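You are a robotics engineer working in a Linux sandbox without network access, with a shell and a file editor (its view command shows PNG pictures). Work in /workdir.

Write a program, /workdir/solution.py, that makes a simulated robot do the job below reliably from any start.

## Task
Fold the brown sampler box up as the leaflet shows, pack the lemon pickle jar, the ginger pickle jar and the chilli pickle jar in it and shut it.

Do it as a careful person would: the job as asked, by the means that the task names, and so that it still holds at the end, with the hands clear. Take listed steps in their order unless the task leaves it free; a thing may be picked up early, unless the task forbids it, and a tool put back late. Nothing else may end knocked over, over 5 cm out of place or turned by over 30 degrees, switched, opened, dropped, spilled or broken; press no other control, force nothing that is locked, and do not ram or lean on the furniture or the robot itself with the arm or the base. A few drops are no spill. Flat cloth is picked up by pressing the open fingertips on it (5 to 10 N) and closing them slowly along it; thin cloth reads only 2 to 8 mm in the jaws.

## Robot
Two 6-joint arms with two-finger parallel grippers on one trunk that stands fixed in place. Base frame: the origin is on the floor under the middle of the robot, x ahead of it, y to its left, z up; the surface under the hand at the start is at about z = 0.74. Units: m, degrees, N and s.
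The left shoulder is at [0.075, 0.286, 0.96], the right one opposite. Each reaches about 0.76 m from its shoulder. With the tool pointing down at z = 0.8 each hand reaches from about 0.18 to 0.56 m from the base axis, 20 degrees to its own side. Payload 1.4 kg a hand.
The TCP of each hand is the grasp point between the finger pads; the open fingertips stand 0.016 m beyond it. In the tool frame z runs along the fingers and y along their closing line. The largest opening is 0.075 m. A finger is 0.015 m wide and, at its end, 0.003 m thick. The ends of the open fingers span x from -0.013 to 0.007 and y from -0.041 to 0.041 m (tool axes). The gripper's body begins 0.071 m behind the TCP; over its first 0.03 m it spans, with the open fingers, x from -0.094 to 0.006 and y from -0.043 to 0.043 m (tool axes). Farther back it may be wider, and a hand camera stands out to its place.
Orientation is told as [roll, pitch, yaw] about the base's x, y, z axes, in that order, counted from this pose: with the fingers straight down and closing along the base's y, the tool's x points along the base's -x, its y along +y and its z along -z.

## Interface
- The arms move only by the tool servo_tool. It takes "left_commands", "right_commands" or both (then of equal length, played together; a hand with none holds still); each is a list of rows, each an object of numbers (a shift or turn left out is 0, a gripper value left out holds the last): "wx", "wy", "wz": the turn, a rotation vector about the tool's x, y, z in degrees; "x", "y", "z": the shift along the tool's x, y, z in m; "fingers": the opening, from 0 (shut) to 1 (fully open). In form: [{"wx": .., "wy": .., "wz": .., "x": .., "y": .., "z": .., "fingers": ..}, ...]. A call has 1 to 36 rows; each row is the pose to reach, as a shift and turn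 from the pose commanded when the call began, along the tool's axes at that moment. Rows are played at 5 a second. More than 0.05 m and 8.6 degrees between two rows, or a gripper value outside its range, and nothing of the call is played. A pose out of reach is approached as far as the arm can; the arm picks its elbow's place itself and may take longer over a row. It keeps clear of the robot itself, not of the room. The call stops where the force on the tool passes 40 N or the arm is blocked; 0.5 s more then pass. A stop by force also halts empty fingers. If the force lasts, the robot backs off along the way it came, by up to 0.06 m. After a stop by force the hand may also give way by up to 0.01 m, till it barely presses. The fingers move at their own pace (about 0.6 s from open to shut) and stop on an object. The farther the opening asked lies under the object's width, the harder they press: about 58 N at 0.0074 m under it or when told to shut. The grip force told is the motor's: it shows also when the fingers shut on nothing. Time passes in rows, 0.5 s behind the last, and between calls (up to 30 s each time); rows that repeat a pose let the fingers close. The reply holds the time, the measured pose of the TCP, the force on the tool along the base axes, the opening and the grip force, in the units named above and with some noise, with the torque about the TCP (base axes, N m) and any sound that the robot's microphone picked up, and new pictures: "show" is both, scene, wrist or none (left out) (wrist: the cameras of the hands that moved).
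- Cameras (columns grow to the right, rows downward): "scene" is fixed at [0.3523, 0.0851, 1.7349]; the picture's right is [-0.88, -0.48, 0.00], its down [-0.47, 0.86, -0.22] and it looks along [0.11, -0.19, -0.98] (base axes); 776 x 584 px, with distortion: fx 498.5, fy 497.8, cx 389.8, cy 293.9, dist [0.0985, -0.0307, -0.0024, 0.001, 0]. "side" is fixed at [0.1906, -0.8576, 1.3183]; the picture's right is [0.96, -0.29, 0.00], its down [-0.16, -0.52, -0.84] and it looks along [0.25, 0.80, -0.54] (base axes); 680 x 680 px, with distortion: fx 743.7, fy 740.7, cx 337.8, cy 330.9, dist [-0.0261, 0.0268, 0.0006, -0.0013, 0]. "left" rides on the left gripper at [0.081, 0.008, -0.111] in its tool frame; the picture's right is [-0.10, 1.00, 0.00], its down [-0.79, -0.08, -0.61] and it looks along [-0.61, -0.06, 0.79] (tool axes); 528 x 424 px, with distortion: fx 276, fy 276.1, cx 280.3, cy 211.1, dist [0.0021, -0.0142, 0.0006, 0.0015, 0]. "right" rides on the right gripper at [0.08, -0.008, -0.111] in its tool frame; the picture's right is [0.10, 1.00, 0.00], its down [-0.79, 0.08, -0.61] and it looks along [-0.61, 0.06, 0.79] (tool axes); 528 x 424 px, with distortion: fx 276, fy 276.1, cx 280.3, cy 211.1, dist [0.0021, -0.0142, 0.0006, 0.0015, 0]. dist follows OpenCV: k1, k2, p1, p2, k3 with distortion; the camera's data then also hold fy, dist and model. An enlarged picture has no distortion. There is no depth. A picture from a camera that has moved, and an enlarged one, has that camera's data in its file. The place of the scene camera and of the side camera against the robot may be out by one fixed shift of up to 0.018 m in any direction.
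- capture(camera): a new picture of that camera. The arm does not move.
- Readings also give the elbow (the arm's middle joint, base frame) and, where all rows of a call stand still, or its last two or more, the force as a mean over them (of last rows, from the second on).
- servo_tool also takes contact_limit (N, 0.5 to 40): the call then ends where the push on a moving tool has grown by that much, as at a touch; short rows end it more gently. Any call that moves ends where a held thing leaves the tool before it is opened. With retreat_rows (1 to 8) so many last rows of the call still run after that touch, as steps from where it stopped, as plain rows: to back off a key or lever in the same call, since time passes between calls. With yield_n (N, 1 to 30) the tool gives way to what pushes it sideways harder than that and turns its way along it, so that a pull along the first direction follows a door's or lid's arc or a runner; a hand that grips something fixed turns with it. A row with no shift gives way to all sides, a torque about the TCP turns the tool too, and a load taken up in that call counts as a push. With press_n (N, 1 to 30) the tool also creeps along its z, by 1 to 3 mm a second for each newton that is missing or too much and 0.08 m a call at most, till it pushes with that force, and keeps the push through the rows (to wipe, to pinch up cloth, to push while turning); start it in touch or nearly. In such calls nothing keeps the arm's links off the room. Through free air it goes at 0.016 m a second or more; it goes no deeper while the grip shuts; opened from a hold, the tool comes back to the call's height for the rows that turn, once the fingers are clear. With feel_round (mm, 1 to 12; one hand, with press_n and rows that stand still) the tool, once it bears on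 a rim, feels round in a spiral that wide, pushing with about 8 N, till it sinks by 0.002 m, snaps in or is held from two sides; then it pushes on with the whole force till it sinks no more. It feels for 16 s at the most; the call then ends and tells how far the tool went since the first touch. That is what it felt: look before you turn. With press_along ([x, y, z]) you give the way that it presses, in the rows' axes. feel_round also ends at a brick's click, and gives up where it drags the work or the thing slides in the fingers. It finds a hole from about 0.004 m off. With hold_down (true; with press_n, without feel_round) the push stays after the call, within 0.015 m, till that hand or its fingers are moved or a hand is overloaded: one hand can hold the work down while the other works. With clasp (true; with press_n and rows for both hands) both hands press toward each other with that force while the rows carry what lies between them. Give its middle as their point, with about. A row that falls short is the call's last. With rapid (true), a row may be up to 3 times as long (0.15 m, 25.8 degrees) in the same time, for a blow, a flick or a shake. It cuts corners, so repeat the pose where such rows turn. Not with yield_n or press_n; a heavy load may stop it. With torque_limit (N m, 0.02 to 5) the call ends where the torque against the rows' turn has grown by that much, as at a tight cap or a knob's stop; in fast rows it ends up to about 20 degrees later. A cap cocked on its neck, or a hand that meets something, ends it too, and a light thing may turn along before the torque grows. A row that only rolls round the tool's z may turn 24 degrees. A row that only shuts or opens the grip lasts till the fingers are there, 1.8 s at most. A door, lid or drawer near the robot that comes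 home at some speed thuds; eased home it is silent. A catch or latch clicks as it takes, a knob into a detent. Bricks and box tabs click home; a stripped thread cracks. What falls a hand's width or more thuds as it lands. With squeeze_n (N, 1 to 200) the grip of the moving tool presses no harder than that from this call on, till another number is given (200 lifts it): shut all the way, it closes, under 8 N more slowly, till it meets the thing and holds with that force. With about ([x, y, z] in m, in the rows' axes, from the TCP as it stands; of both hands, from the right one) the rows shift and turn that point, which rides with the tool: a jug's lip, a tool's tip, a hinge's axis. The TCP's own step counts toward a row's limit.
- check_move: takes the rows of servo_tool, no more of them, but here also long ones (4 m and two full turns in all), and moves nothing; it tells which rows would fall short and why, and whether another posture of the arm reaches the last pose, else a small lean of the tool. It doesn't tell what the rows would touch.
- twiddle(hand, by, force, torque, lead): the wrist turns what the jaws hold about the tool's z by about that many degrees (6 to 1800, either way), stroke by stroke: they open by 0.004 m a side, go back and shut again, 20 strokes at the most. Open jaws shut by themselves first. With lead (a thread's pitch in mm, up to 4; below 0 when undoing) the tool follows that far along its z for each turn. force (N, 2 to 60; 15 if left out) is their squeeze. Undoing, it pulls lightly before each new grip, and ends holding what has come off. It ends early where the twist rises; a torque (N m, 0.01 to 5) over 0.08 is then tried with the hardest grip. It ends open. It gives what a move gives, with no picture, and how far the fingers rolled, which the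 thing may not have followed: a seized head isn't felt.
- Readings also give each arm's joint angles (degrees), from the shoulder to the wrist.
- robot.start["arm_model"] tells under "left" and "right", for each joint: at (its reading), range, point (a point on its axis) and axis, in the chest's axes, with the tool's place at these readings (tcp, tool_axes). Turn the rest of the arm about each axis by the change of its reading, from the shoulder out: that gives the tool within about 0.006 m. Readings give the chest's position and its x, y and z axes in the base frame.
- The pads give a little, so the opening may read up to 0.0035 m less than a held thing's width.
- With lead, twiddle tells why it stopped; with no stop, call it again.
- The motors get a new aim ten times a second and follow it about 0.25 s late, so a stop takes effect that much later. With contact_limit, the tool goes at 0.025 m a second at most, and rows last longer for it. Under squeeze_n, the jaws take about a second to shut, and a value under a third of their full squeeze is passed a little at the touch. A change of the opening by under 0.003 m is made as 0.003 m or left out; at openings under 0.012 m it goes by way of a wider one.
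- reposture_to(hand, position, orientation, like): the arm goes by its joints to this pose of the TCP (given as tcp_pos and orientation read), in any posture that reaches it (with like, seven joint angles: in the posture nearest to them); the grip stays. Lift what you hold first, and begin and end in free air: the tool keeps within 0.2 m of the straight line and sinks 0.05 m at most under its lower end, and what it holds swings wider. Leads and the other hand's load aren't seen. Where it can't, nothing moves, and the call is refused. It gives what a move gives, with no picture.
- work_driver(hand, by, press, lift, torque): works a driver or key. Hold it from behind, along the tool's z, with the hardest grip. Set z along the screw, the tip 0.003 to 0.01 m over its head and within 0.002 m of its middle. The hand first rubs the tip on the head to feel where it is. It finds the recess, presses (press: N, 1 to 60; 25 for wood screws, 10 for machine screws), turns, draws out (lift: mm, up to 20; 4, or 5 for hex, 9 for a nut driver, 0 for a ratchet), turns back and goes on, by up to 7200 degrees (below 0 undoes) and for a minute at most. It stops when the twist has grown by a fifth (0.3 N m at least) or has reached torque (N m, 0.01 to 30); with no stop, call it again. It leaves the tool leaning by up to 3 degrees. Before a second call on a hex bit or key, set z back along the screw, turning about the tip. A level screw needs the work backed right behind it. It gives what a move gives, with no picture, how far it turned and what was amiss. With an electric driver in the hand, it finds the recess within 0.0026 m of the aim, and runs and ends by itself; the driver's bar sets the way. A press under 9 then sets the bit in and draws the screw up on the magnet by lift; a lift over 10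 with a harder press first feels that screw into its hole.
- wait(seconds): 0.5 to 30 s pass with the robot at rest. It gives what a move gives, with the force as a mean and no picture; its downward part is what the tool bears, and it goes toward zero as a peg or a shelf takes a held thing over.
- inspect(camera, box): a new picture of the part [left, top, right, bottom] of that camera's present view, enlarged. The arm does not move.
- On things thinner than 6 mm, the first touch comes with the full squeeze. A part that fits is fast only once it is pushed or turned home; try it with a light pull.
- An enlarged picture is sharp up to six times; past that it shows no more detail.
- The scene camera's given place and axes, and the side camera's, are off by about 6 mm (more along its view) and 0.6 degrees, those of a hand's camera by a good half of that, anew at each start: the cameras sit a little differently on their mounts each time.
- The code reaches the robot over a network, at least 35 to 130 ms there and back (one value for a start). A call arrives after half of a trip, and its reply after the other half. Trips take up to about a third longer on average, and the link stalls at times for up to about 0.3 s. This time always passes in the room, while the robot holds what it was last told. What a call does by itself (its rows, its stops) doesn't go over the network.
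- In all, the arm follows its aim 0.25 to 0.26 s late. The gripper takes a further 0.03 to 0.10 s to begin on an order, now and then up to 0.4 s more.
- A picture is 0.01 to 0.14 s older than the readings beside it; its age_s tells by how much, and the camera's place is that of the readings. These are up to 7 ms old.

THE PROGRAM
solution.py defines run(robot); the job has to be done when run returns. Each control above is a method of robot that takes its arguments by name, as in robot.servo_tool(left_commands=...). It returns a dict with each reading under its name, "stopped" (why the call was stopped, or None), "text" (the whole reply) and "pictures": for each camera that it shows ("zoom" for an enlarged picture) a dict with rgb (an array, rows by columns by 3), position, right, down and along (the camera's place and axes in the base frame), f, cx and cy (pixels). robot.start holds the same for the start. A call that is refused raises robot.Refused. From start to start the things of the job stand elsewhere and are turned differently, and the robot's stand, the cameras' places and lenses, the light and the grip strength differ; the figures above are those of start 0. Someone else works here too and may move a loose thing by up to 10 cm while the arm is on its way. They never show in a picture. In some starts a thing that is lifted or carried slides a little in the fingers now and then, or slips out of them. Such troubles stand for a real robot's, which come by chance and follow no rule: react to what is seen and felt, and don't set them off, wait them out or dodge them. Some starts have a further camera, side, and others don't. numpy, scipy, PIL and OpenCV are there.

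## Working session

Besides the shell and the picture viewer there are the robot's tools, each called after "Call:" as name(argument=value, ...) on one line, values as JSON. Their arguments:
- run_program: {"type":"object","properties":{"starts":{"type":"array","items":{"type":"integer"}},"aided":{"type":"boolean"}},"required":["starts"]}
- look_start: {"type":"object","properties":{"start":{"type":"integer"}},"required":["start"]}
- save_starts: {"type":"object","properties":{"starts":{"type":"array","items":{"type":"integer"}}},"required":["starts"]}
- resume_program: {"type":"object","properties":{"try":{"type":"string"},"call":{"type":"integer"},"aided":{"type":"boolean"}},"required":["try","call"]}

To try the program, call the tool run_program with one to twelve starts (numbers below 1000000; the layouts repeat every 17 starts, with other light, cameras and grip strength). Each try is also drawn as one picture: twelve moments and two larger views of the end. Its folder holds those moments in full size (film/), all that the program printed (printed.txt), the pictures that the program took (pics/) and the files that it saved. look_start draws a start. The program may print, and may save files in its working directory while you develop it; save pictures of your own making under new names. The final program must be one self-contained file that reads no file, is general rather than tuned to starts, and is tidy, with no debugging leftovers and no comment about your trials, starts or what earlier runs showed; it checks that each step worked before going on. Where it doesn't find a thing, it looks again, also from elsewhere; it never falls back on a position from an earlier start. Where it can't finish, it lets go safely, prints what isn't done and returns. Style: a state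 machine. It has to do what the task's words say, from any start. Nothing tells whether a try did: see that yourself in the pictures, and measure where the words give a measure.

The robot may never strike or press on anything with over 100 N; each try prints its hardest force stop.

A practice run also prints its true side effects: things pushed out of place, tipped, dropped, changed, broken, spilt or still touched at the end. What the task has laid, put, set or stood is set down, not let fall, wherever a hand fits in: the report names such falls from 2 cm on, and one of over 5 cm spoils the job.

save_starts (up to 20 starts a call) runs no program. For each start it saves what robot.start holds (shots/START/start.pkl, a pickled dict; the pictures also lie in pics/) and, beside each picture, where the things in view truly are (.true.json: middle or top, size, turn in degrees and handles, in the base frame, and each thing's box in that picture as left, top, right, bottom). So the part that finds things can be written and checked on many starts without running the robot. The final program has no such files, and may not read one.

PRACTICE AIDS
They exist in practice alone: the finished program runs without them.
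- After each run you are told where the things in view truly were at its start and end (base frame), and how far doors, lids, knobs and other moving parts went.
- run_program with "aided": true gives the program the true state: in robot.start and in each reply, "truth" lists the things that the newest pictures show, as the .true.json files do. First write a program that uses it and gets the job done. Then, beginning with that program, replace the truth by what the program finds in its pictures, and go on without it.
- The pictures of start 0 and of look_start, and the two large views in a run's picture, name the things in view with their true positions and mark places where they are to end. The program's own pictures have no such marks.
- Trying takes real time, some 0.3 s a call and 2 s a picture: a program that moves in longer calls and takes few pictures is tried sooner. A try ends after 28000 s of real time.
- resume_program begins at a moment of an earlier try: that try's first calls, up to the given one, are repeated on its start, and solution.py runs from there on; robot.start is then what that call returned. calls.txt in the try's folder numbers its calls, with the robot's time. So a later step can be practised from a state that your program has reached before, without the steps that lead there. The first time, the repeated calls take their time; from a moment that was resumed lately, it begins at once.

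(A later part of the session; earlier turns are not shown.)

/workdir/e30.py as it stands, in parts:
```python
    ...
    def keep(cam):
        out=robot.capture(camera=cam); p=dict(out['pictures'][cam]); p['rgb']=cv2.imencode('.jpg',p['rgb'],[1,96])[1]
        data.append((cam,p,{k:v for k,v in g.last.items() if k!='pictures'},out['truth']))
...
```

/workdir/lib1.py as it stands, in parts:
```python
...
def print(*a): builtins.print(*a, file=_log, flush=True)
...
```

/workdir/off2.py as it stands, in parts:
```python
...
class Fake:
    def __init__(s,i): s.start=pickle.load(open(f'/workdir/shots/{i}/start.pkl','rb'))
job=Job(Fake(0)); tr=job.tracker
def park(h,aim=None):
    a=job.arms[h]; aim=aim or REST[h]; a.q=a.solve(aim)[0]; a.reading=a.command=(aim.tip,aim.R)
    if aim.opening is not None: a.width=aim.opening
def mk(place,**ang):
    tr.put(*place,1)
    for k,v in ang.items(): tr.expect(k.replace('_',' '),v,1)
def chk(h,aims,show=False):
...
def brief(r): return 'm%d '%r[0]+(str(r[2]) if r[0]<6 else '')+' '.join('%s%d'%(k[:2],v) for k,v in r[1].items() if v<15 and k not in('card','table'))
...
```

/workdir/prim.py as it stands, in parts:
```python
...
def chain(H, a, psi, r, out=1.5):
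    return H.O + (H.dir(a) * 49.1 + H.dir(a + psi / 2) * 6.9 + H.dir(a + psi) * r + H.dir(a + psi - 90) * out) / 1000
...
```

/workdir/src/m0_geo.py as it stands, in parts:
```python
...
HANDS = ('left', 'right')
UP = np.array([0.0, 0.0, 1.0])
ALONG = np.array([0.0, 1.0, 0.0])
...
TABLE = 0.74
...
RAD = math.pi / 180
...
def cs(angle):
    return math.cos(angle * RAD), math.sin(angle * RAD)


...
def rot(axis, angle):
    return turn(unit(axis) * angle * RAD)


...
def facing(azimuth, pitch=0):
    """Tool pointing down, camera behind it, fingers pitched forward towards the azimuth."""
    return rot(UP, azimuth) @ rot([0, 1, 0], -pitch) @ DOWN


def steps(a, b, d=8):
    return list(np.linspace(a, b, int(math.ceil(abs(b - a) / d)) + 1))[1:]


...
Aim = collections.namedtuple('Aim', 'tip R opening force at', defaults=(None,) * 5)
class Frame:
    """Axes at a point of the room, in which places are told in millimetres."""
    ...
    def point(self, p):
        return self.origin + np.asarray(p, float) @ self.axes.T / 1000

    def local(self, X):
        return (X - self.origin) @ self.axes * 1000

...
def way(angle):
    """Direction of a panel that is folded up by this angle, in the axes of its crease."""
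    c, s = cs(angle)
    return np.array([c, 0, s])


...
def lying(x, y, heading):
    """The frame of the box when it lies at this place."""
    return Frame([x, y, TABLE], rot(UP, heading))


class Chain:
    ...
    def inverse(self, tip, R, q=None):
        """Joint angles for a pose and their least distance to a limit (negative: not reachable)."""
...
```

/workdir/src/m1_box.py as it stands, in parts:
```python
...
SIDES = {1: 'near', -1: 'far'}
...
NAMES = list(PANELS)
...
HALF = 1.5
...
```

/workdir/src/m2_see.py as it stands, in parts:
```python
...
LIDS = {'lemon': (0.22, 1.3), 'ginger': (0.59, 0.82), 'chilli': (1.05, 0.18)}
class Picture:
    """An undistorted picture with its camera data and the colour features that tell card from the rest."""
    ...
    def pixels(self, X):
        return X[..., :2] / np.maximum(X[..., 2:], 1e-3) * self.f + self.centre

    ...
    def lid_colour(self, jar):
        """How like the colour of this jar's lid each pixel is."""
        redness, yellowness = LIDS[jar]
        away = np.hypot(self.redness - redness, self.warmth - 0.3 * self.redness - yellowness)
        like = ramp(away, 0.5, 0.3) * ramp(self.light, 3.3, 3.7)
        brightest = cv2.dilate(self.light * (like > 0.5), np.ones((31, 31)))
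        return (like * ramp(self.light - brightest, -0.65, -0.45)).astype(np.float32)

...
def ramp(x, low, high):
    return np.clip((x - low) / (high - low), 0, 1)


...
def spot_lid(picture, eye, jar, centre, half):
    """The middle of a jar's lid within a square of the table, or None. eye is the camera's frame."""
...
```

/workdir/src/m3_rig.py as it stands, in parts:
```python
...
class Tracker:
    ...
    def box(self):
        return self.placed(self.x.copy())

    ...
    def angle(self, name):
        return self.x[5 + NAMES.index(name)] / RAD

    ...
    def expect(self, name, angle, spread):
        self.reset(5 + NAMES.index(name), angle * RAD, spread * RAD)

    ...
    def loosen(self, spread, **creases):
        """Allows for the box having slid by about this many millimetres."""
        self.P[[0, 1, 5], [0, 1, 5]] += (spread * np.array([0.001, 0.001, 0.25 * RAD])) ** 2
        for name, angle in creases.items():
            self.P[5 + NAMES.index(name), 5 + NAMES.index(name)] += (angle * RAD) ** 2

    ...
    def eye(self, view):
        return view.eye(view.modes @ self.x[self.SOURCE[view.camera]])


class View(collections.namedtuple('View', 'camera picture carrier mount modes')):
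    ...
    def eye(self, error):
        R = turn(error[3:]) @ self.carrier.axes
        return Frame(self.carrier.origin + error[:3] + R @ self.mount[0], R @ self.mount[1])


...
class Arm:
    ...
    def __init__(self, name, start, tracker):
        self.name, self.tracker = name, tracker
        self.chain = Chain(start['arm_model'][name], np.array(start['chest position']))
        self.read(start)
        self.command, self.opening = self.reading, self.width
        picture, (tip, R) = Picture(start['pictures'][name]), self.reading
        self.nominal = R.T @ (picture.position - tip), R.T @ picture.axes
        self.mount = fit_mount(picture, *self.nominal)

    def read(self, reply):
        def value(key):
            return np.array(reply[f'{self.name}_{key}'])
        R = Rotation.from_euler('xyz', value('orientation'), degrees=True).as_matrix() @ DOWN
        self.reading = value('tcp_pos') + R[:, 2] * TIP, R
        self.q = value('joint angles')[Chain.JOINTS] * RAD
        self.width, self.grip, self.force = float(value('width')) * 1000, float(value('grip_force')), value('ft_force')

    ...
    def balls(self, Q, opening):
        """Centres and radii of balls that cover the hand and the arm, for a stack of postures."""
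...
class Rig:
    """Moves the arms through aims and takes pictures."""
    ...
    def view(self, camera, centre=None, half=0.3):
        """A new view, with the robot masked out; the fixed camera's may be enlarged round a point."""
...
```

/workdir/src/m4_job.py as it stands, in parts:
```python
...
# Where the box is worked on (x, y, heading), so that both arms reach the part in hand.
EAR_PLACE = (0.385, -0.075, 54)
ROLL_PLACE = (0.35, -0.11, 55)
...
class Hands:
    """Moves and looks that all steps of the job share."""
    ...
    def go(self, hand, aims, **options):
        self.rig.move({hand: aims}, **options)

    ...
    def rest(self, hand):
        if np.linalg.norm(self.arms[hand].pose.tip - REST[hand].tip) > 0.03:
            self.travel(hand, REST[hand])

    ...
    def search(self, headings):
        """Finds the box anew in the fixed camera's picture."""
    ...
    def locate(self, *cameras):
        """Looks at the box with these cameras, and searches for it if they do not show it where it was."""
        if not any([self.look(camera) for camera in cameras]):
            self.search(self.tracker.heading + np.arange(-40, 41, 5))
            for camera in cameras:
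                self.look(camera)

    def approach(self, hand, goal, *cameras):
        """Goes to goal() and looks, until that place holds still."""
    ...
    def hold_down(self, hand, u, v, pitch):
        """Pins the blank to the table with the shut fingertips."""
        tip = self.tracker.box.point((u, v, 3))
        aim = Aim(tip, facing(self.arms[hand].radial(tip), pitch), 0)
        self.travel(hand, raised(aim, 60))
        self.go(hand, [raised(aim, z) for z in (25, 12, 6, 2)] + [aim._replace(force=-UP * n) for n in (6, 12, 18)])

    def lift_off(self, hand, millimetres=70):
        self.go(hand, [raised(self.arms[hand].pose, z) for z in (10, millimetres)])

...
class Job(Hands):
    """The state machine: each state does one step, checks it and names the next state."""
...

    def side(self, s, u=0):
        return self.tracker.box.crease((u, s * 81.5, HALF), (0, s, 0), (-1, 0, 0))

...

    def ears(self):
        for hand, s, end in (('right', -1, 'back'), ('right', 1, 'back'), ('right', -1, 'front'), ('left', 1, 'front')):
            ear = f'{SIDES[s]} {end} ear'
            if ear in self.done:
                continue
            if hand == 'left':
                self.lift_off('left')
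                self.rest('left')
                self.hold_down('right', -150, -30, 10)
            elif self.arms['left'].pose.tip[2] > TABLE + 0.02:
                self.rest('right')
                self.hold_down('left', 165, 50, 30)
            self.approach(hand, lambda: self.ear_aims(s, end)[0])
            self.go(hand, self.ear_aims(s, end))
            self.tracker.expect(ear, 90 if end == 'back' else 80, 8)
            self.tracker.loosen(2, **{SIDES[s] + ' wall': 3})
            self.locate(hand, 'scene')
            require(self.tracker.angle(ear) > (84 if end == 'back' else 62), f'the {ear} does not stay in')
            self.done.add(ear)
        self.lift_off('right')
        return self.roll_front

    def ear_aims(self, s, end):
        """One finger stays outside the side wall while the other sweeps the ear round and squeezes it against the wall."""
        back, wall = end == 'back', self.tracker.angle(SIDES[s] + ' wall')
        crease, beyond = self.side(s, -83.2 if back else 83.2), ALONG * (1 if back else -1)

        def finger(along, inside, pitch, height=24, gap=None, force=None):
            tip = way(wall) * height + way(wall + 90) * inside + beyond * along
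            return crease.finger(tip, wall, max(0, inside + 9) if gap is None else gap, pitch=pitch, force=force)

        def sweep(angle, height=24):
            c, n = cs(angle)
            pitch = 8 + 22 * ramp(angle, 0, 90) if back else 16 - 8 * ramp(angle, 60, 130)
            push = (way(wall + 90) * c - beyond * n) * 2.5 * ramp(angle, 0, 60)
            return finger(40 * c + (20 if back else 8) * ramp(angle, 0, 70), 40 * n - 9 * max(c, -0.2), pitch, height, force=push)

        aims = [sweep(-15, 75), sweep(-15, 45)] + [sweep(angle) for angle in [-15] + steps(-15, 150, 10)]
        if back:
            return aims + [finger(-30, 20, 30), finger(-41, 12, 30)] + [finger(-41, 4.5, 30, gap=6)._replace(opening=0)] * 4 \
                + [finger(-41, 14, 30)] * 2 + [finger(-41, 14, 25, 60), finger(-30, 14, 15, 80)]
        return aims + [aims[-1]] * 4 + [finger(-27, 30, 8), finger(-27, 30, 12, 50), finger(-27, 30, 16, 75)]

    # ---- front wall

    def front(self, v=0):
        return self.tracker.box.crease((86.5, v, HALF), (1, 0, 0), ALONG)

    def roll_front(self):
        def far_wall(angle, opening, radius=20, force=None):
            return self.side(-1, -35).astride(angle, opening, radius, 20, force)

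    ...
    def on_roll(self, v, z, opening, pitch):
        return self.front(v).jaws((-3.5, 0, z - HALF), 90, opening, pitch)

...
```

```bash
cd /workdir; python3 - <<'E'
s=open('src/m4_job.py').read()
a=s.index("    def ears(self):"); b=s.index("    # ---- front wall")
s=s[:a]+'''    def ears(self):
        for hand, s, holder, spot in (('right', -1, 'left', (165, 50, 30)), ('left', 1, 'right', (-225, -45, 10))):
            todo = [end for end in ('back', 'front') if f'{SIDES[s]} {end} ear' not in self.done]
            if todo:
                self.rest(hand)
                self.hold_down(holder, *spot)
            for end in todo:
                ear = f'{SIDES[s]} {end} ear'
                self.approach(hand, lambda: self.ear_aims(s, end)[0])
                self.go(hand, self.ear_aims(s, end))
                self.tracker.expect(ear, 90 if end == 'back' else 80, 8)
                self.tracker.loosen(2, **{SIDES[s] + ' wall': 3})
                self.locate(hand, 'scene')
                require(self.tracker.angle(ear) > (84 if end == 'back' else 62), f'the {ear} does not stay in')
                self.done.add(ear)
            if todo:
                self.lift_off(holder)
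        return self.roll_front

    def ear_aims(self, s, end):
        """One finger stays outside the side wall while the other sweeps the ear round and squeezes it against the wall."""
        t, wall = 1 if end == 'front' else -1, self.tracker.angle(SIDES[s] + ' wall')
        camera = 1 if (s, t) == (1, -1) else -1
        crease, beyond, slanted = self.side(s, 83.2 * t, camera), ALONG * t * camera, t == camera

        def finger(along, inside, pitch, height=24, gap=None, force=None):
            tip = way(wall) * height + way(wall + 90) * inside + beyond * along
            return crease.finger(tip, wall, max(0, inside + 9) if gap is None else gap, pitch=pitch, force=force)

        def sweep(angle, height=24):
            c, n = cs(angle)
            pitch = 8 + 22 * ramp(angle, 0, 90) if slanted else 14 - 10 * ramp(angle, 30, 110)
            push = (way(wall + 90) * c - beyond * n) * 2.5 * ramp(angle, 0, 60)
            return finger(40 * c + (20 if slanted else 8) * ramp(angle, 0, 70), 40 * n - 9 * max(c, -0.2), pitch, height, force=push)

        aims, pitch = [sweep(-15, 75), sweep(-15, 45)] + [sweep(angle) for angle in [-15] + steps(-15, 150, 10)], 30 if slanted else 4
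        if end == 'back':
            return aims + [finger(-32, 20, pitch), finger(-41, 12, pitch)] + [finger(-41, 4.5, pitch, gap=6)._replace(opening=0)] * 4 \\
                + [finger(-41, 14, pitch)] * 2 + [finger(-41, 14, pitch, 55), finger(-35, 14, 14, 80)]
        return aims + [aims[-1]] * 4 + [finger(-27, 30, 4), finger(-27, 30, 8, 50), finger(-27, 30, 14, 75)]

'''+s[b:]
s=s.replace('''    def side(self, s, u=0):
        return self.tracker.box.crease((u, s * 81.5, HALF), (0, s, 0), (-1, 0, 0))''','''    def side(self, s, u=0, camera=-1):
        return self.tracker.box.crease((u, s * 81.5, HALF), (0, s, 0), (camera, 0, 0))''')
s=s.replace("EAR_PLACE = (0.385, -0.075, 54)","EAR_PLACE = (0.35, -0.09, 45)")
open('src/m4_job.py','w').write(s)
E
cat > src/dry.py <<'E'
# offline dry run: perfect robot that teleports; reports joint margins and gaps per move
exec(open('/workdir/off2.py').read())
import inspect as _i
OFF=sum(open('/workdir/src/'+f).read().count('\n')+2 for f in ('m0_geo.py','m1_box.py','m2_see.py','m3_rig.py'))
def require(c,p): pass
def move(s,ways,**k):
    fr=[f for f in _i.stack() if hasattr(Job,f.function) and not hasattr(Hands,f.function)][0]
    for h,aims in ways.items():
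        a=job.arms[h]; A=[x for x in aims if x.tip is not None]
        for x in aims:
            if x.opening is not None: a.width=max(x.opening,2)
        a.grip=30
        if not A: continue
        r=chk(h,[A[0]._replace(opening=a.width if A[0].opening is None else A[0].opening)]+A[1:]); park(h,A[-1]._replace(opening=None))
        if r[0]<6 or min(v for k,v in r[1].items() if k not in('card','table'))<12: print('  %s:%d %s %s'%(fr.function,fr.lineno-OFF,h[0],brief(r)))
    s.heard='click'
Rig.move=move; Rig.wait=lambda s,t:None
Hands.travel=lambda s,h,goal,carrying=None: s.go(h,[goal])
Hands.look=lambda s,c:True; Hands.search=lambda s,h:None
def dry(first,last,place,**ang):
    for n in NAMES[1:]: tr.expect(n,0,1)
    mk(place,**ang); job.done=set(); st=getattr(job,first)
    for h in HANDS: park(h)
    while st:
        n=st.__name__; st=st()
        if n==last: break
WALLS=dict(near_wall=76,far_wall=76); EARS=dict(WALLS,near_back_ear=92,far_back_ear=92,near_front_ear=80,far_front_ear=80)
exec(sys.argv[1])
E
python3 src/dry.py "
for p in [(.35,-.09,45),(.35,-.09,50),(.36,-.08,45),(.35,-.10,40)]:
    print(p); dry('ears','ears',p,**WALLS)
for ROLL_PLACE in [(.35,-.09,45),(.35,-.11,55),(.35,-.10,50)]:
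    print(ROLL_PLACE); dry('roll_front','lock_front',(.35,-.09,45),**EARS)
"
```

```text
(0.35, -0.09, 45)
  ears:205 r m14 ch-20
  ears:208 l m58 ch-13
  ears:209 l m47 ch-22
  ears:216 r m15 ch-20
(0.35, -0.09, 50)
  ears:205 r m18 ch-20
  ears:208 l m62 ch-13
  ears:209 l m53 ch-22
  ears:216 r m19 ch-20
(0.36, -0.08, 45)
  ears:205 r m17 ch-20
  ears:208 l m56 ch-11
  ears:209 l m45 ch-22
  ears:216 r m18 ch-20
(0.35, -0.1, 40)
  ears:205 r m11 ch-20
  ears:208 l m53 ch-11
  ears:209 l m41 ch-22
  ears:216 r m12 ch-20
(0.35, -0.09, 45)
  roll_front:265 l m-99 [ 15.  78.  24.  88.  47. -29.]wa-30
  roll_front:268 l m-99 [ 15.  81.  26.  84.  47. -30.]wa-36
  roll_front:270 l m16 wa0 ar12
(0.35, -0.11, 55)
  roll_front:265 l m27 wa-14
  roll_front:268 l m30 wa-21
  roll_front:277 r m53 ar10
(0.35, -0.1, 50)
  roll_front:265 l m13 wa-27
  roll_front:268 l m15 wa-34
  roll_front:270 l m30 wa10 ar12
```

```bash
cd /workdir; cat > t13.py <<'E'
exec(open('off2.py').read())
park('left',Aim(np.array([.2,.45,1.]),facing(0))); park('right',Aim(np.array([.2,-.55,1.]),facing(0)))
def ear_aims(self, s, end, camera, lean, p0, p1, a0, a1):
    t, wall = 1 if end == 'front' else -1, self.tracker.angle(SIDES[s] + ' wall')
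    crease, beyond, slanted = self.side(s, 83.2 * t, camera), ALONG * t * camera, t == camera
    def finger(along, inside, pitch, height=24, gap=None, force=None):
        tip = way(wall) * height + way(wall + 90) * inside + beyond * along
        return crease.finger(tip, lean, max(0, inside + 9) if gap is None else gap, pitch=pitch, force=force)
    def sweep(angle, height=24):
        c, n = cs(angle)
        pitch = p0+(p1-p0)*ramp(angle,a0,a1)
        push = (way(wall + 90) * c - beyond * n) * 2.5 * ramp(angle, 0, 60)
        return finger(40 * c + (14 if slanted else 8) * ramp(angle, 0, 70), 40 * n - 9 * max(c, -0.2), pitch, height, force=push)
    return [sweep(-15,70)]+[sweep(a) for a in range(-15,151,15)]
def each(h,A): return ' '.join('%d'%min(chk(h,[a])[1]['chest'],40) for a in A)
for place in [(.39,-.04,55),(.40,-.05,50),(.375,-.025,60),(.37,-.06,55),(.35,-.11,55)]:
    mk(place,near_wall=76,far_wall=76); print(place)
    for h,arg in (('right',(-1,88,0,28,30,100)),('right',(-1,88,0,22,40,100)),('left',(1,88,20,4,30,100)),('left',(1,88,10,4,30,100))):
        A=ear_aims(job,1,'back',*arg); print('  ',h,arg,chk(h,A)[0],each(h,A))
E
python3 t13.py
```

```text
(0.39, -0.04, 55)
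   right (-1, 88, 0, 28, 30, 100) 33 36 9 17 21 28 26 28 29 30 32 34 34 32
   right (-1, 88, 0, 22, 40, 100) 40 36 9 17 21 28 32 33 34 35 36 39 39 37
   left (1, 88, 20, 4, 30, 100) 40 25 21 28 33 40 40 40 40 40 40 40 40 40
   left (1, 88, 10, 4, 30, 100) 40 12 10 17 22 29 35 40 40 40 40 40 40 40
(0.4, -0.05, 50)
   right (-1, 88, 0, 28, 30, 100) 34 37 10 17 21 27 25 26 27 28 30 33 34 33
   right (-1, 88, 0, 22, 40, 100) 41 37 10 17 21 27 32 32 32 34 35 39 40 38
   left (1, 88, 20, 4, 30, 100) 40 30 27 34 39 40 40 40 40 40 40 40 40 40
   left (1, 88, 10, 4, 30, 100) 40 15 14 21 26 33 39 40 40 40 40 40 40 40
(0.375, -0.025, 60)
   right (-1, 88, 0, 28, 30, 100) 32 23 5 13 18 24 23 26 27 29 30 31 30 28
   right (-1, 88, 0, 22, 40, 100) 39 23 5 13 18 24 29 30 31 33 34 35 35 32
   left (1, 88, 20, 4, 30, 100) 42 18 11 19 25 31 35 39 40 40 40 40 40 40
   left (1, 88, 10, 4, 30, 100) 42 6 1 9 15 22 28 34 38 40 40 40 40 40
(0.37, -0.06, 55)
   right (-1, 88, 0, 28, 30, 100) 26 17 -9 -2 3 9 6 8 9 10 12 14 14 12
   right (-1, 88, 0, 22, 40, 100) 33 17 -9 -2 3 9 13 13 14 15 17 19 19 17
   left (1, 88, 20, 4, 30, 100) 39 13 1 8 13 20 24 28 30 32 34 37 37 37
   left (1, 88, 10, 4, 30, 100) 39 1 -10 -3 2 9 15 21 26 31 34 37 37 37
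(0.35, -0.11, 55)
   right (-1, 88, 0, 28, 30, 100) 16 -1 -12 -10 -8 -5 -13 -12 -11 -9 -8 -6 -6 -8
   right (-1, 88, 0, 22, 40, 100) 22 -1 -12 -10 -8 -5 -5 -7 -6 -4 -3 -1 -1 -3
   left (1, 88, 20, 4, 30, 100) 31 -2 -19 -12 -7 0 4 8 10 13 15 17 18 17
   left (1, 88, 10, 4, 30, 100) 31 -9 -22 -22 -18 -11 -5 2 7 11 15 17 18 17
```

```bash
cd /workdir; cat > t14.py <<'E'
exec(open('off2.py').read())
ims=[]
for i in range(17):
    s=pickle.load(open(f'shots/{i}/start.pkl','rb')); p=Picture(s['pictures']['scene']); eye=Frame(p.position,p.axes)
    c=.003; xs=np.arange(.85,-.1,-c); ys=np.arange(.4,-.7,-c); G=np.stack(np.meshgrid(xs,ys,TABLE,indexing='ij'),-1)[:,:,0]
    uv=p.pixels(eye.local(G)/1000).astype(np.float32); im=cv2.remap(p.rgb,uv[...,0],uv[...,1],1)[:,:,::-1].copy()
    px=lambda X:np.round(np.stack([(.4-X[...,1])/c,(.85-X[...,0])/c],-1)).astype(np.int32)
    for place,col in (((.39,-.04,55),(0,255,0)),((.335,-.125,53),(0,0,255))):
        B=lying(*place); cv2.polylines(im,[px(B.point([(192,78,0),(141,130,0),(-140,130,0),(-276,117,0),(-338,61,0),(-338,-61,0),(-276,-117,0),(-140,-130,0),(141,-130,0),(192,-78,0)]))],True,col,1)
    cv2.line(im,tuple(px(np.array([.5,.27])).tolist()),tuple(px(np.array([.8,-.03])).tolist()),(255,255,0),1)
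    cv2.putText(im,str(i),(4,16),0,.6,(0,255,255),2); ims.append(im)
ims.append(ims[0]*0)
cv2.imwrite('v/a.png',np.vstack([np.hstack(ims[r*5:r*5+5]) for r in range(3)]))
E
python3 t14.py
```

```text
(no output)
```

View /workdir/v/a.png

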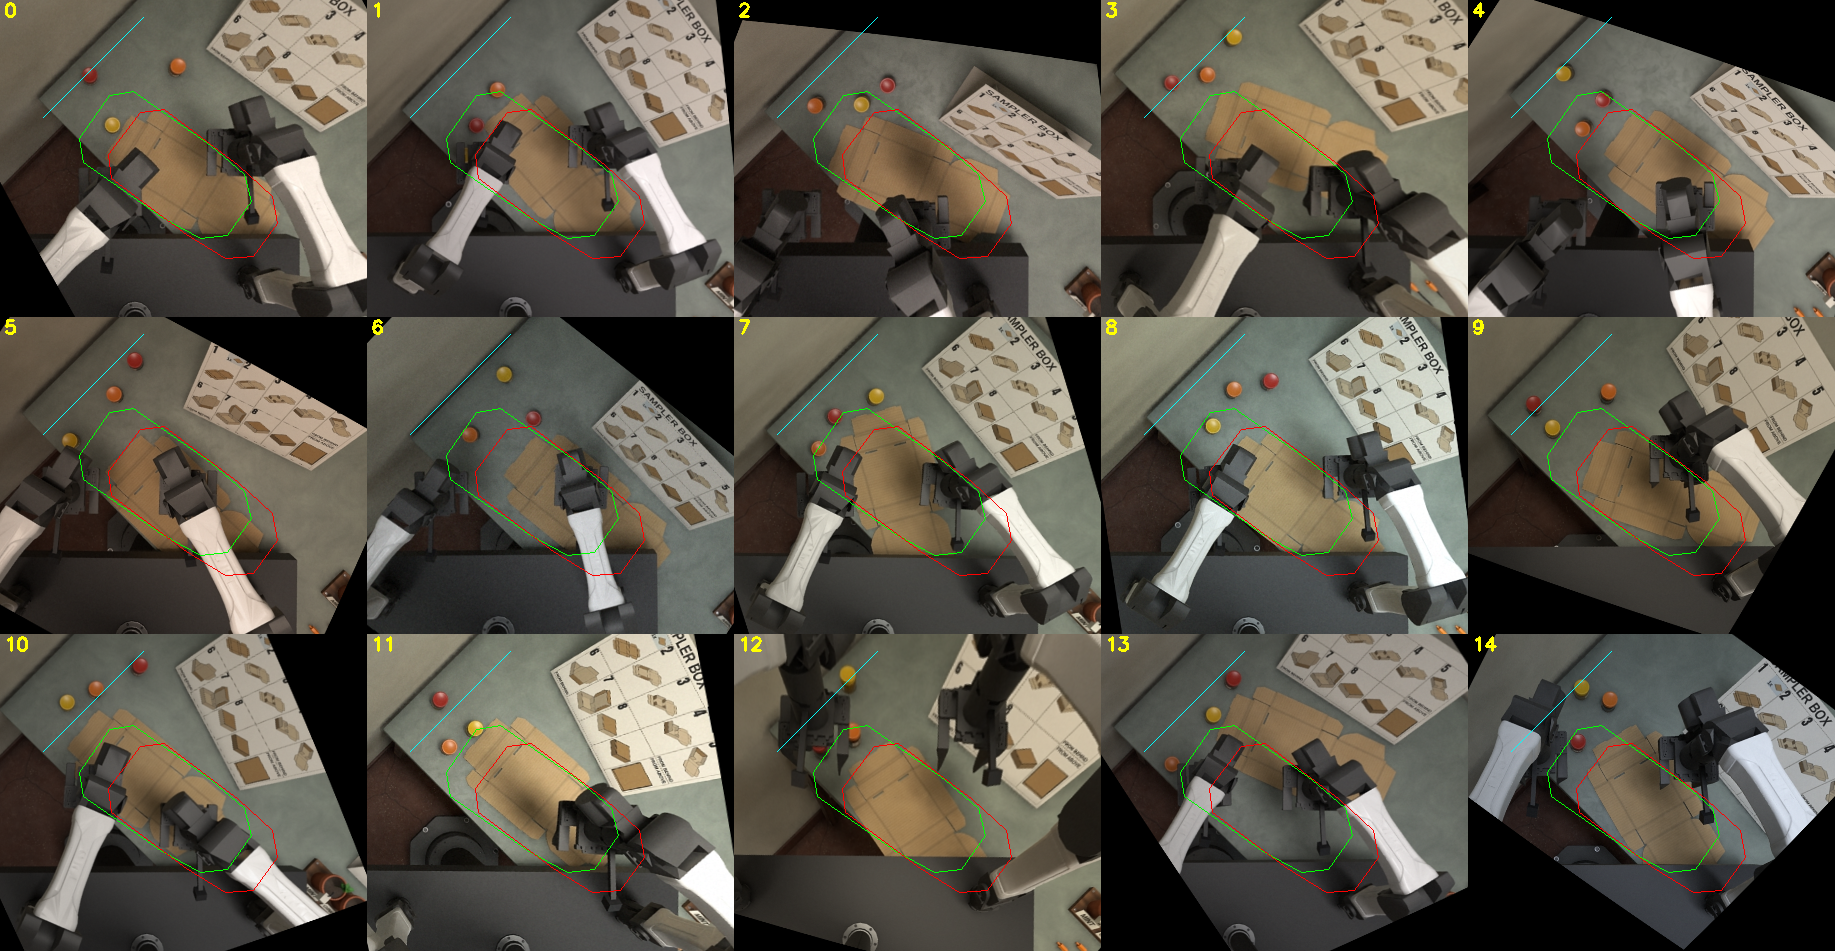

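```bash
cd /workdir; cat > t13.py <<'E'
exec(open('off2.py').read())
park('right',Aim(np.array([.2,-.55,1.]),facing(0)))
for place in [(.335,-.125,53),(.41,-.03,62),(.41,-.03,50),(.41,-.03,40),(.38,-.06,45)]:
  mk(place); box=tr.box
  for pitch in (25,35,45):
    g=job.on_roll(10,12,0,pitch); aim_for=lambda to: Aim(to.point(box.local(g.tip)), to.axes @ box.axes.T @ g.R)
    def tipped(angle,pivot,d,newtons=0):
        c,s=cs(angle); slide=(83-pivot)*(1-c)+d*s
        axes, edge = box.axes @ rot(ALONG, -angle), box.point((pivot + slide, 0, 0))
        return aim_for(Frame(edge - axes[:, 0] * pivot / 1000, axes))._replace(force=-UP*newtons,at=edge)
    for d in (-60,0,60):
        print(place,pitch,d,'|',brief(chk('left',[tipped(a,-135.4,d) for a in range(0,111,10)])),'|',brief(chk('left',[tipped(a,-86.5,d,6) for a in range(0,91,10)])))
E
python3 t13.py
```

```text
(0.335, -0.125, 53) 25 -60 | m-99 [ 71.  73.  14.  95. 144.  23.]ch-50 | m-99 [ 73.  84.   6. 103. 149.  28.]ch-23
(0.335, -0.125, 53) 25 0 | m-99 [ 70.  74.  19. 103. 161.  25.]ch-49 | m-99 [ 71.  78.  29. 103. 164.  39.]ch-3
(0.335, -0.125, 53) 25 60 | m-173 [  65.   56.   74.   35. -171.  -19.] | m-99 [ 65.  90.  14. 124. 174.  53.]
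(0.335, -0.125, 53) 35 -60 | m-173 [  77.   61.   66.   23. -171.  -36.]ch-20 | m-99 [ 77.  88.   7. 104. 166.  27.]ch-25
(0.335, -0.125, 53) 35 0 | m-174 [  72.   62.   63.   60. -172.   -1.]ch14 | m4 [ 72.  63.  65.  53. 174.   3.]ch10
(0.335, -0.125, 53) 35 60 | m-45 [  65.   75.   85. -133.  162. -163.] | m4 [ 66.  54. 105. -67. 174. -89.]
(0.335, -0.125, 53) 45 -60 | m-51 [  77.   80.   72. -127.  165. -169.]ch-49 | m2 [ 78.  59.  93. -61. 176. -89.]ch-34
(0.335, -0.125, 53) 45 0 | m-35 [  72.   71.   92. -123.  161. -153.]ch-24 | m7 ch-22
(0.335, -0.125, 53) 45 60 | m-30 [  65.   65.  106. -118.  157. -140.]ch1 | m14 ch4
(0.41, -0.03, 62) 25 -60 | m-99 [ 62.  73.  21. 106. 161.  30.]ch-18 | m-99 [ 62.  82.  14. 105. 157.  33.]ch-5
(0.41, -0.03, 62) 25 0 | m-99 [ 58.  93.   5. 162. 176.  80.] | m-99 [ 58.  97.   5. 146. 174.  73.]
(0.41, -0.03, 62) 25 60 | m-58 [  50.   80.   76. -144.  162. -176.] | m0 [ 51.  54. 105. -67. 178. -89.]
(0.41, -0.03, 62) 35 -60 | m-174 [  65.   57.   72.   42. -172.  -15.] | m-99 [ 65.  91.  14. 124. 175.  52.]
(0.41, -0.03, 62) 35 0 | m-50 [  58.   76.   84. -138.  162. -168.] | m2 [ 59.  54. 106. -68. 176. -89.]
(0.41, -0.03, 62) 35 60 | m-42 [  51.   69.  100. -130.  159. -151.] | m9 
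(0.41, -0.03, 62) 45 -60 | m-39 [  64.   72.   92. -127.  163. -157.] | m5 [ 66.  54. 106. -67. 173. -89.]
(0.41, -0.03, 62) 45 0 | m-34 [  58.   65.  106. -122.  158. -143.] | m12 
(0.41, -0.03, 62) 45 60 | m-31 [  51.   61.  116. -119.  152. -133.] | m11 
(0.41, -0.03, 50) 25 -60 | m-173 [  64.   60.   66.   59. -171.    1.] | m4 [ 65.  60.  70.  48. 174.  -0.]
(0.41, -0.03, 50) 25 0 | m-44 [  57.   76.   83. -132.  160. -160.] | m5 [ 58.  55. 104. -66. 173. -89.]
(0.41, -0.03, 50) 25 60 | m-36 [  50.   71.   94. -124.  155. -144.] | m12 
(0.41, -0.03, 50) 35 -60 | m-39 [  64.   72.   93. -127.  159. -152.] | m7 
(0.41, -0.03, 50) 35 0 | m-33 [  57.   67.  104. -121.  154. -139.] | m15 
(0.41, -0.03, 50) 35 60 | m-28 [  49.   63.  110. -116.  148. -130.] | m15 
(0.41, -0.03, 50) 45 -60 | m-27 [  64.   62.  110. -115.  153. -134.]ch5 | m15 ch3
(0.41, -0.03, 50) 45 0 | m-25 [  56.   59.  118. -113.  146. -127.] | m12 
(0.41, -0.03, 50) 45 60 | m-22 [  48.   57.  122. -110.  139. -121.] | m11 
(0.41, -0.03, 40) 25 -60 | m-41 [  63.   73.   90. -129.  158. -152.] | m8 
(0.41, -0.03, 40) 25 0 | m-33 [  56.   69.   98. -121.  153. -139.] | m15 
(0.41, -0.03, 40) 25 60 | m-25 [  49.   67.  102. -113.  147. -129.] | m19 
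(0.41, -0.03, 40) 35 -60 | m-31 [  63.   65.  108. -119.  152. -134.]ch8 | m16 ch5
(0.41, -0.03, 40) 35 0 | m-26 [  55.   62.  112. -114.  145. -126.] | m14 
(0.41, -0.03, 40) 35 60 | m-21 [  47.   61.  114. -109.  138. -121.] | m15 
(0.41, -0.03, 40) 45 -60 | m-24 [  62.   58.  120. -112.  143. -124.]ch1 | m11 ch-3
(0.41, -0.03, 40) 45 0 | m-22 [  54.   56.  123. -110.  135. -119.] | m10 
(0.41, -0.03, 40) 45 60 | m-19 [  45.   56.  124. -107.  127. -115.] | m11 
(0.38, -0.06, 45) 25 -60 | m-173 [  69.   60.   66.   59. -171.    1.] | m4 [ 70.  60.  69.  49. 174.   0.]
(0.38, -0.06, 45) 25 0 | m-44 [  62.   77.   83. -132.  160. -160.] | m5 [ 63.  55. 104. -66. 173. -89.]
(0.38, -0.06, 45) 25 60 | m-36 [  55.   71.   94. -124.  156. -144.] | m12 
(0.38, -0.06, 45) 35 -60 | m-39 [  69.   72.   93. -127.  159. -153.]ch-8 | m7 ch-12
(0.38, -0.06, 45) 35 0 | m-33 [  62.   67.  103. -121.  154. -139.] | m15 
(0.38, -0.06, 45) 35 60 | m-27 [  54.   63.  110. -115.  148. -130.] | m15 
(0.38, -0.06, 45) 45 -60 | m-27 [  69.   62.  110. -115.  153. -134.]ch-21 | m15 ch-21
(0.38, -0.06, 45) 45 0 | m-25 [  61.   59.  117. -113.  147. -127.]ch11 | m12 ch9
(0.38, -0.06, 45) 45 60 | m-22 [  53.   57.  121. -110.  139. -121.] | m11 
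```

```bash
cd /workdir; cat > t13.py <<'E'
exec(open('off2.py').read())
a=job.arms['left']
def rmax(pitch,roll,z,minel=3):
    best=0; q=None
    for r in np.arange(.5,.8,.002):
        tip=np.array([.06+r*cs(-23)[0],.3+r*cs(-23)[1],TABLE+z]); R=facing(-23,pitch)@rot(UP,roll)
        q1,m=a.chain.inverse(tip,R,q)
        if m>0 and q1[2]>minel*RAD: best=r; q=q1; keep=q1
        elif best: break
    C,rr=a.balls(keep[None],75)
    return '%.3f z%3d j%s'%(best,((C[0,:,2]-rr).min()-TABLE)*1000,np.degrees(keep[1:4]))
for pitch in (30,40,45,50,55,60,65,70,80,90):
    print(pitch,rmax(pitch,0,.02),'|',rmax(pitch,0,.02,14),'|',rmax(pitch,0,.045),'|',rmax(pitch,90,.06))
for i in range(17):
    T={}
    for f in glob.glob(f'shots/{i}/pics/*.true.json'):
        d=json.load(open(f))
        for t in (d if isinstance(d,list) else d['things']): T[t['name']]=t
    print(i,[(n[0],round(np.hypot(t['centre'][0]-.06,t['centre'][1]-.3)*1000),round(np.hypot(t['centre'][0]-.06,t['centre'][1]+.3)*1000)) for n,t in T.items() if 'jar' in n and 'goal' not in n])
E
python3 t13.py
```

```text
30 0.626 z 18 j[85. 14. 51.] | 0.624 z 18 j[82. 20. 48.] | 0.622 z 43 j[81. 16. 53.] | 0.660 z 39 j[83. 14. 53.]
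40 0.668 z 17 j[87. 14. 39.] | 0.666 z 17 j[84. 21. 35.] | 0.666 z 42 j[85. 14. 42.] | 0.698 z 33 j[84. 18. 38.]
45 0.686 z 17 j[86. 19. 30.] | 0.686 z 17 j[86. 19. 30.] | 0.686 z 42 j[86. 14. 35.] | 0.716 z 30 j[88. 14. 34.]
50 0.704 z 16 j[87. 19. 23.] | 0.704 z 16 j[87. 19. 23.] | 0.704 z 41 j[86. 17. 27.] | 0.732 z 27 j[90. 14. 27.]
55 0.722 z  5 j[92. 14. 19.] | 0.720 z  5 j[88. 21. 16.] | 0.722 z 30 j[89. 14. 22.] | 0.744 z 25 j[89. 20. 17.]
60 0.736 z -9 j[94. 14. 12.] | 0.734 z -8 j[90. 22.  8.] | 0.736 z 16 j[89. 19. 13.] | 0.756 z 23 j[93. 14. 13.]
65 0.748 z-23 j[96. 14.  5.] | 0.746 z-23 j[91. 23.  1.] | 0.750 z  1 j[93. 14.  8.] | 0.764 z 21 j[93. 19.  3.]
70 0.758 z-37 j[98. 14. -2.] | 0.756 z-37 j[94. 22. -6.] | 0.760 z-12 j[93. 18. -1.] | 0.770 z 19 j[95. 20. -5.]
80 0.768 z-64 j[ 99.  21. -20.] | 0.768 z-64 j[ 99.  21. -20.] | 0.774 z-39 j[100.  14. -14.] | 0.774 z  7 j[101.  17. -19.]
90 0.768 z-89 j[105.  20. -34.] | 0.768 z-89 j[105.  20. -34.] | 0.776 z-64 j[105.  14. -29.] | 0.766 z -4 j[108.  14. -32.]
0 [('l', 478, 546), ('g', 723, 605), ('c', 583, 699)]
1 [('l', 368, 535), ('g', 579, 611), ('c', 459, 568)]
2 [('l', 562, 581), ('g', 505, 659), ('c', 648, 593)]
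3 [('l', 727, 728), ('g', 598, 671), ('c', 547, 717)]
4 [('l', 597, 692), ('g', 478, 531), ('c', 580, 568)]
5 [('l', 428, 644), ('g', 596, 660), ('c', 709, 716)]
6 [('l', 682, 674), ('g', 480, 585), ('c', 618, 522)]
7 [('l', 636, 631), ('g', 429, 612), ('c', 533, 647)]
8 [('l', 512, 602), ('g', 634, 655), ('c', 708, 633)]
9 [('l', 468, 634), ('g', 629, 621), ('c', 521, 721)]
10 [('l', 586, 773), ('g', 643, 752), ('c', 751, 748)]
11 [('l', 538, 623), ('g', 462, 633), ('c', 586, 750)]
12 [('l', 676, 713), ('g', 541, 572), ('c', 468, 605)]
13 [('l', 577, 631), ('g', 400, 609), ('c', 697, 693)]
14 [('l', 664, 711), ('g', 667, 642), ('c', 515, 585)]
15 [('l', 441, 504), ('g', 642, 596), ('c', 454, 589)]
16 [('l', 418, 603), ('g', 514, 661), ('c', 621, 747)]
```

```bash
cd /workdir
cat > t15.py <<'E'
exec(open('off2.py').read())
import time
for i in range(17):
    s=pickle.load(open(f'shots/{i}/start.pkl','rb')); T={}
    for f in glob.glob(f'shots/{i}/pics/*.true.json'):
        d=json.load(open(f))
        for t in (d if isinstance(d,list) else d['things']): T[t['name']]=t
    job=Job(Fake(i)); tr=job.tracker; out=''
    job.rig.robot.capture=lambda camera: s
    for cam in ('scene','left','right'):
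        v=job.rig.view(cam)
        for jar in LIDS:
            t=T.get(jar+' pickle jar'); p=spot_lid(v.picture,tr.eye(v),jar,np.array([.55,.05]),.28)
            if p is not None or cam=='scene': out+=' %s%s:%s'%(cam[0].upper(),jar[0],None if p is None else ((p[:2]-t['centre'][:2])*1000 if t else p[:2]*1000))
    t0=time.time(); b=T['brown sampler box']
    try: job.search(np.arange(-180,180,5)); out+=' box %s %.1f %.0fs'%((tr.x[:2]-b['centre'][:2])*1000,tr.heading-b['yaw']+90,time.time()-t0)
    except Trouble as e: out+=str(e)
    print(i,out)
E
python3 t15.py
```

```text
0  Sl:None Sg:[-0.  7.] Sc:[-2.  7.] Ll:[-10.   5.] Lc:[-12.  -1.] Rl:[-1.  9.] Rg:[ 6. 11.] Rc:[-2. 24.] box [-0.  6.] 0.6 2s
1  Sl:None Sg:[  2. -13.] Sc:[ -1. -17.] Ll:[ 3. -7.] Lg:[ 15. -10.] Lc:[ 7. -8.] Rc:[-10.   6.] box [  9. -21.] 0.2 2s
2  Sl:None Sg:[-2. -5.] Sc:[-4. -7.] Ll:[-16.  13.] Lg:[-12.  11.] Rc:[11. -4.] box [ 2. -1.] 0.4 2s
3  Sl:[ 7. 13.] Sg:[ 6. 12.] Sc:[ 5. 12.] Ll:[-46.  38.] Lg:[-27.  28.] box [ 9. 12.] 0.8 2s
4  Sl:[ 9. -1.] Sg:[ 9. -0.] Sc:[ 7. -0.] Lg:[ 2. 11.] Lc:[ 2. 12.] Rg:[-0.  5.] box [ 8. 11.] 0.0 2s
5  Sl:[  5. -16.] Sg:[  4. -15.] Sc:[  5. -15.] Ll:[ 6. -4.] Lg:[16.  2.] box [ 5. -9.] -0.0 3s
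6  Sl:[ 4. -9.] Sg:[  3. -10.] Sc:[  5. -11.] Ll:[-57.  30.] Lg:[-25.  21.] box [ 9. -8.] 0.4 2s
7  Sl:[-14. -10.] Sg:None Sc:[-13.  -9.] Lg:[-0. -3.] Lc:[-1. -6.] box [-14. -10.] -0.2 2s
8  Sl:None Sg:[ -4. -14.] Sc:[ -4. -14.] Ll:[-10.  -2.] Rl:[10.  1.] Rc:[-3. -6.] box [ 5. -1.] 1.3 2s
9  Sl:[ 0. -6.] Sg:[ 3. -7.] Sc:[ 2. -6.] Ll:[-38.  29.] Lg:[-65.  49.] Rl:[11. 13.] Rg:[12.  5.] Rc:[16. 19.] box [ 4. -2.] 0.3 2s
10  Sl:None Sg:[ -3. -10.] Sc:[-2. -7.] Ll:[-39.  20.] Lg:[-37.  27.] box [ 4. -7.] 0.6 3s
11  Sl:[8. 6.] Sg:[8. 6.] Sc:[10.  5.] box [7. 8.] -0.6 2s
12  Sl:None Sg:None Sc:None Lg:[-1. -8.] Lc:[-7. -7.] box [-0. 18.] -0.2 2s
13  Sl:[17. 14.] Sg:[16. 14.] Sc:[18. 14.] Ll:[ 19. -17.] Lg:[  8. -12.] box [26. 13.] 0.2 2s
14  Sl:[-5.  8.] Sg:[-4.  9.] Sc:[-2. 10.] Ll:[ 19. -21.] Lc:[12. -7.] Rg:[ -7. -18.] Rc:[ -0. -18.] box [ 8. 10.] -0.4 2s
15  Sl:[-0. -2.] Sg:[-0. -0.] Sc:[-1. -1.] Ll:[-6.  3.] Lg:[-16.   0.] Lc:[-3.  1.] Rl:[11. 14.] box [ 2. -2.] 1.0 2s
16  Sl:None Sg:[-5.  9.] Sc:[-5.  8.] Ll:[-2. -3.] Lg:[1. 2.] Lc:[2. 7.] Rl:[75. 84.] box [11. 35.] 0.4 2s
```

```bash
cd /workdir; cat > t16.py <<'E'
exec(open('off2.py').read())
np.set_printoptions(precision=2)
ims=[]
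for i in range(17):
    s=pickle.load(open(f'shots/{i}/start.pkl','rb')); T={}
    for f in glob.glob(f'shots/{i}/pics/*.true.json'):
        d=json.load(open(f))
        for t in (d if isinstance(d,list) else d['things']): T[t['name']]=t
    job=Job(Fake(i)); tr=job.tracker; job.rig.robot.capture=lambda camera: s
    v=job.rig.view('scene'); p=v.picture; row=[]; out=''
    for jar in LIDS:
        uv=p.pixels(tr.eye(v).local(np.array(T[jar+' pickle jar']['centre'])+UP*.018)/1000).round().astype(int)
        c=lambda a: cv2.resize(cv2.getRectSubPix(np.ascontiguousarray(a),(60,60),tuple(map(float,uv))),(100,100))
        like=p.lid_colour(jar); row.append(np.vstack([c(p.rgb[:,:,::-1]),c((np.dstack([p.hidden*.6,like,like])*255).astype(np.uint8))]))
    ims.append(np.hstack(row))
ims.append(ims[0]*0)
cv2.imwrite('v/a.png',np.vstack([np.hstack(ims[r*6:r*6+6]) for r in range(3)]))
E
python3 t16.py
```

```text
(no output)
```

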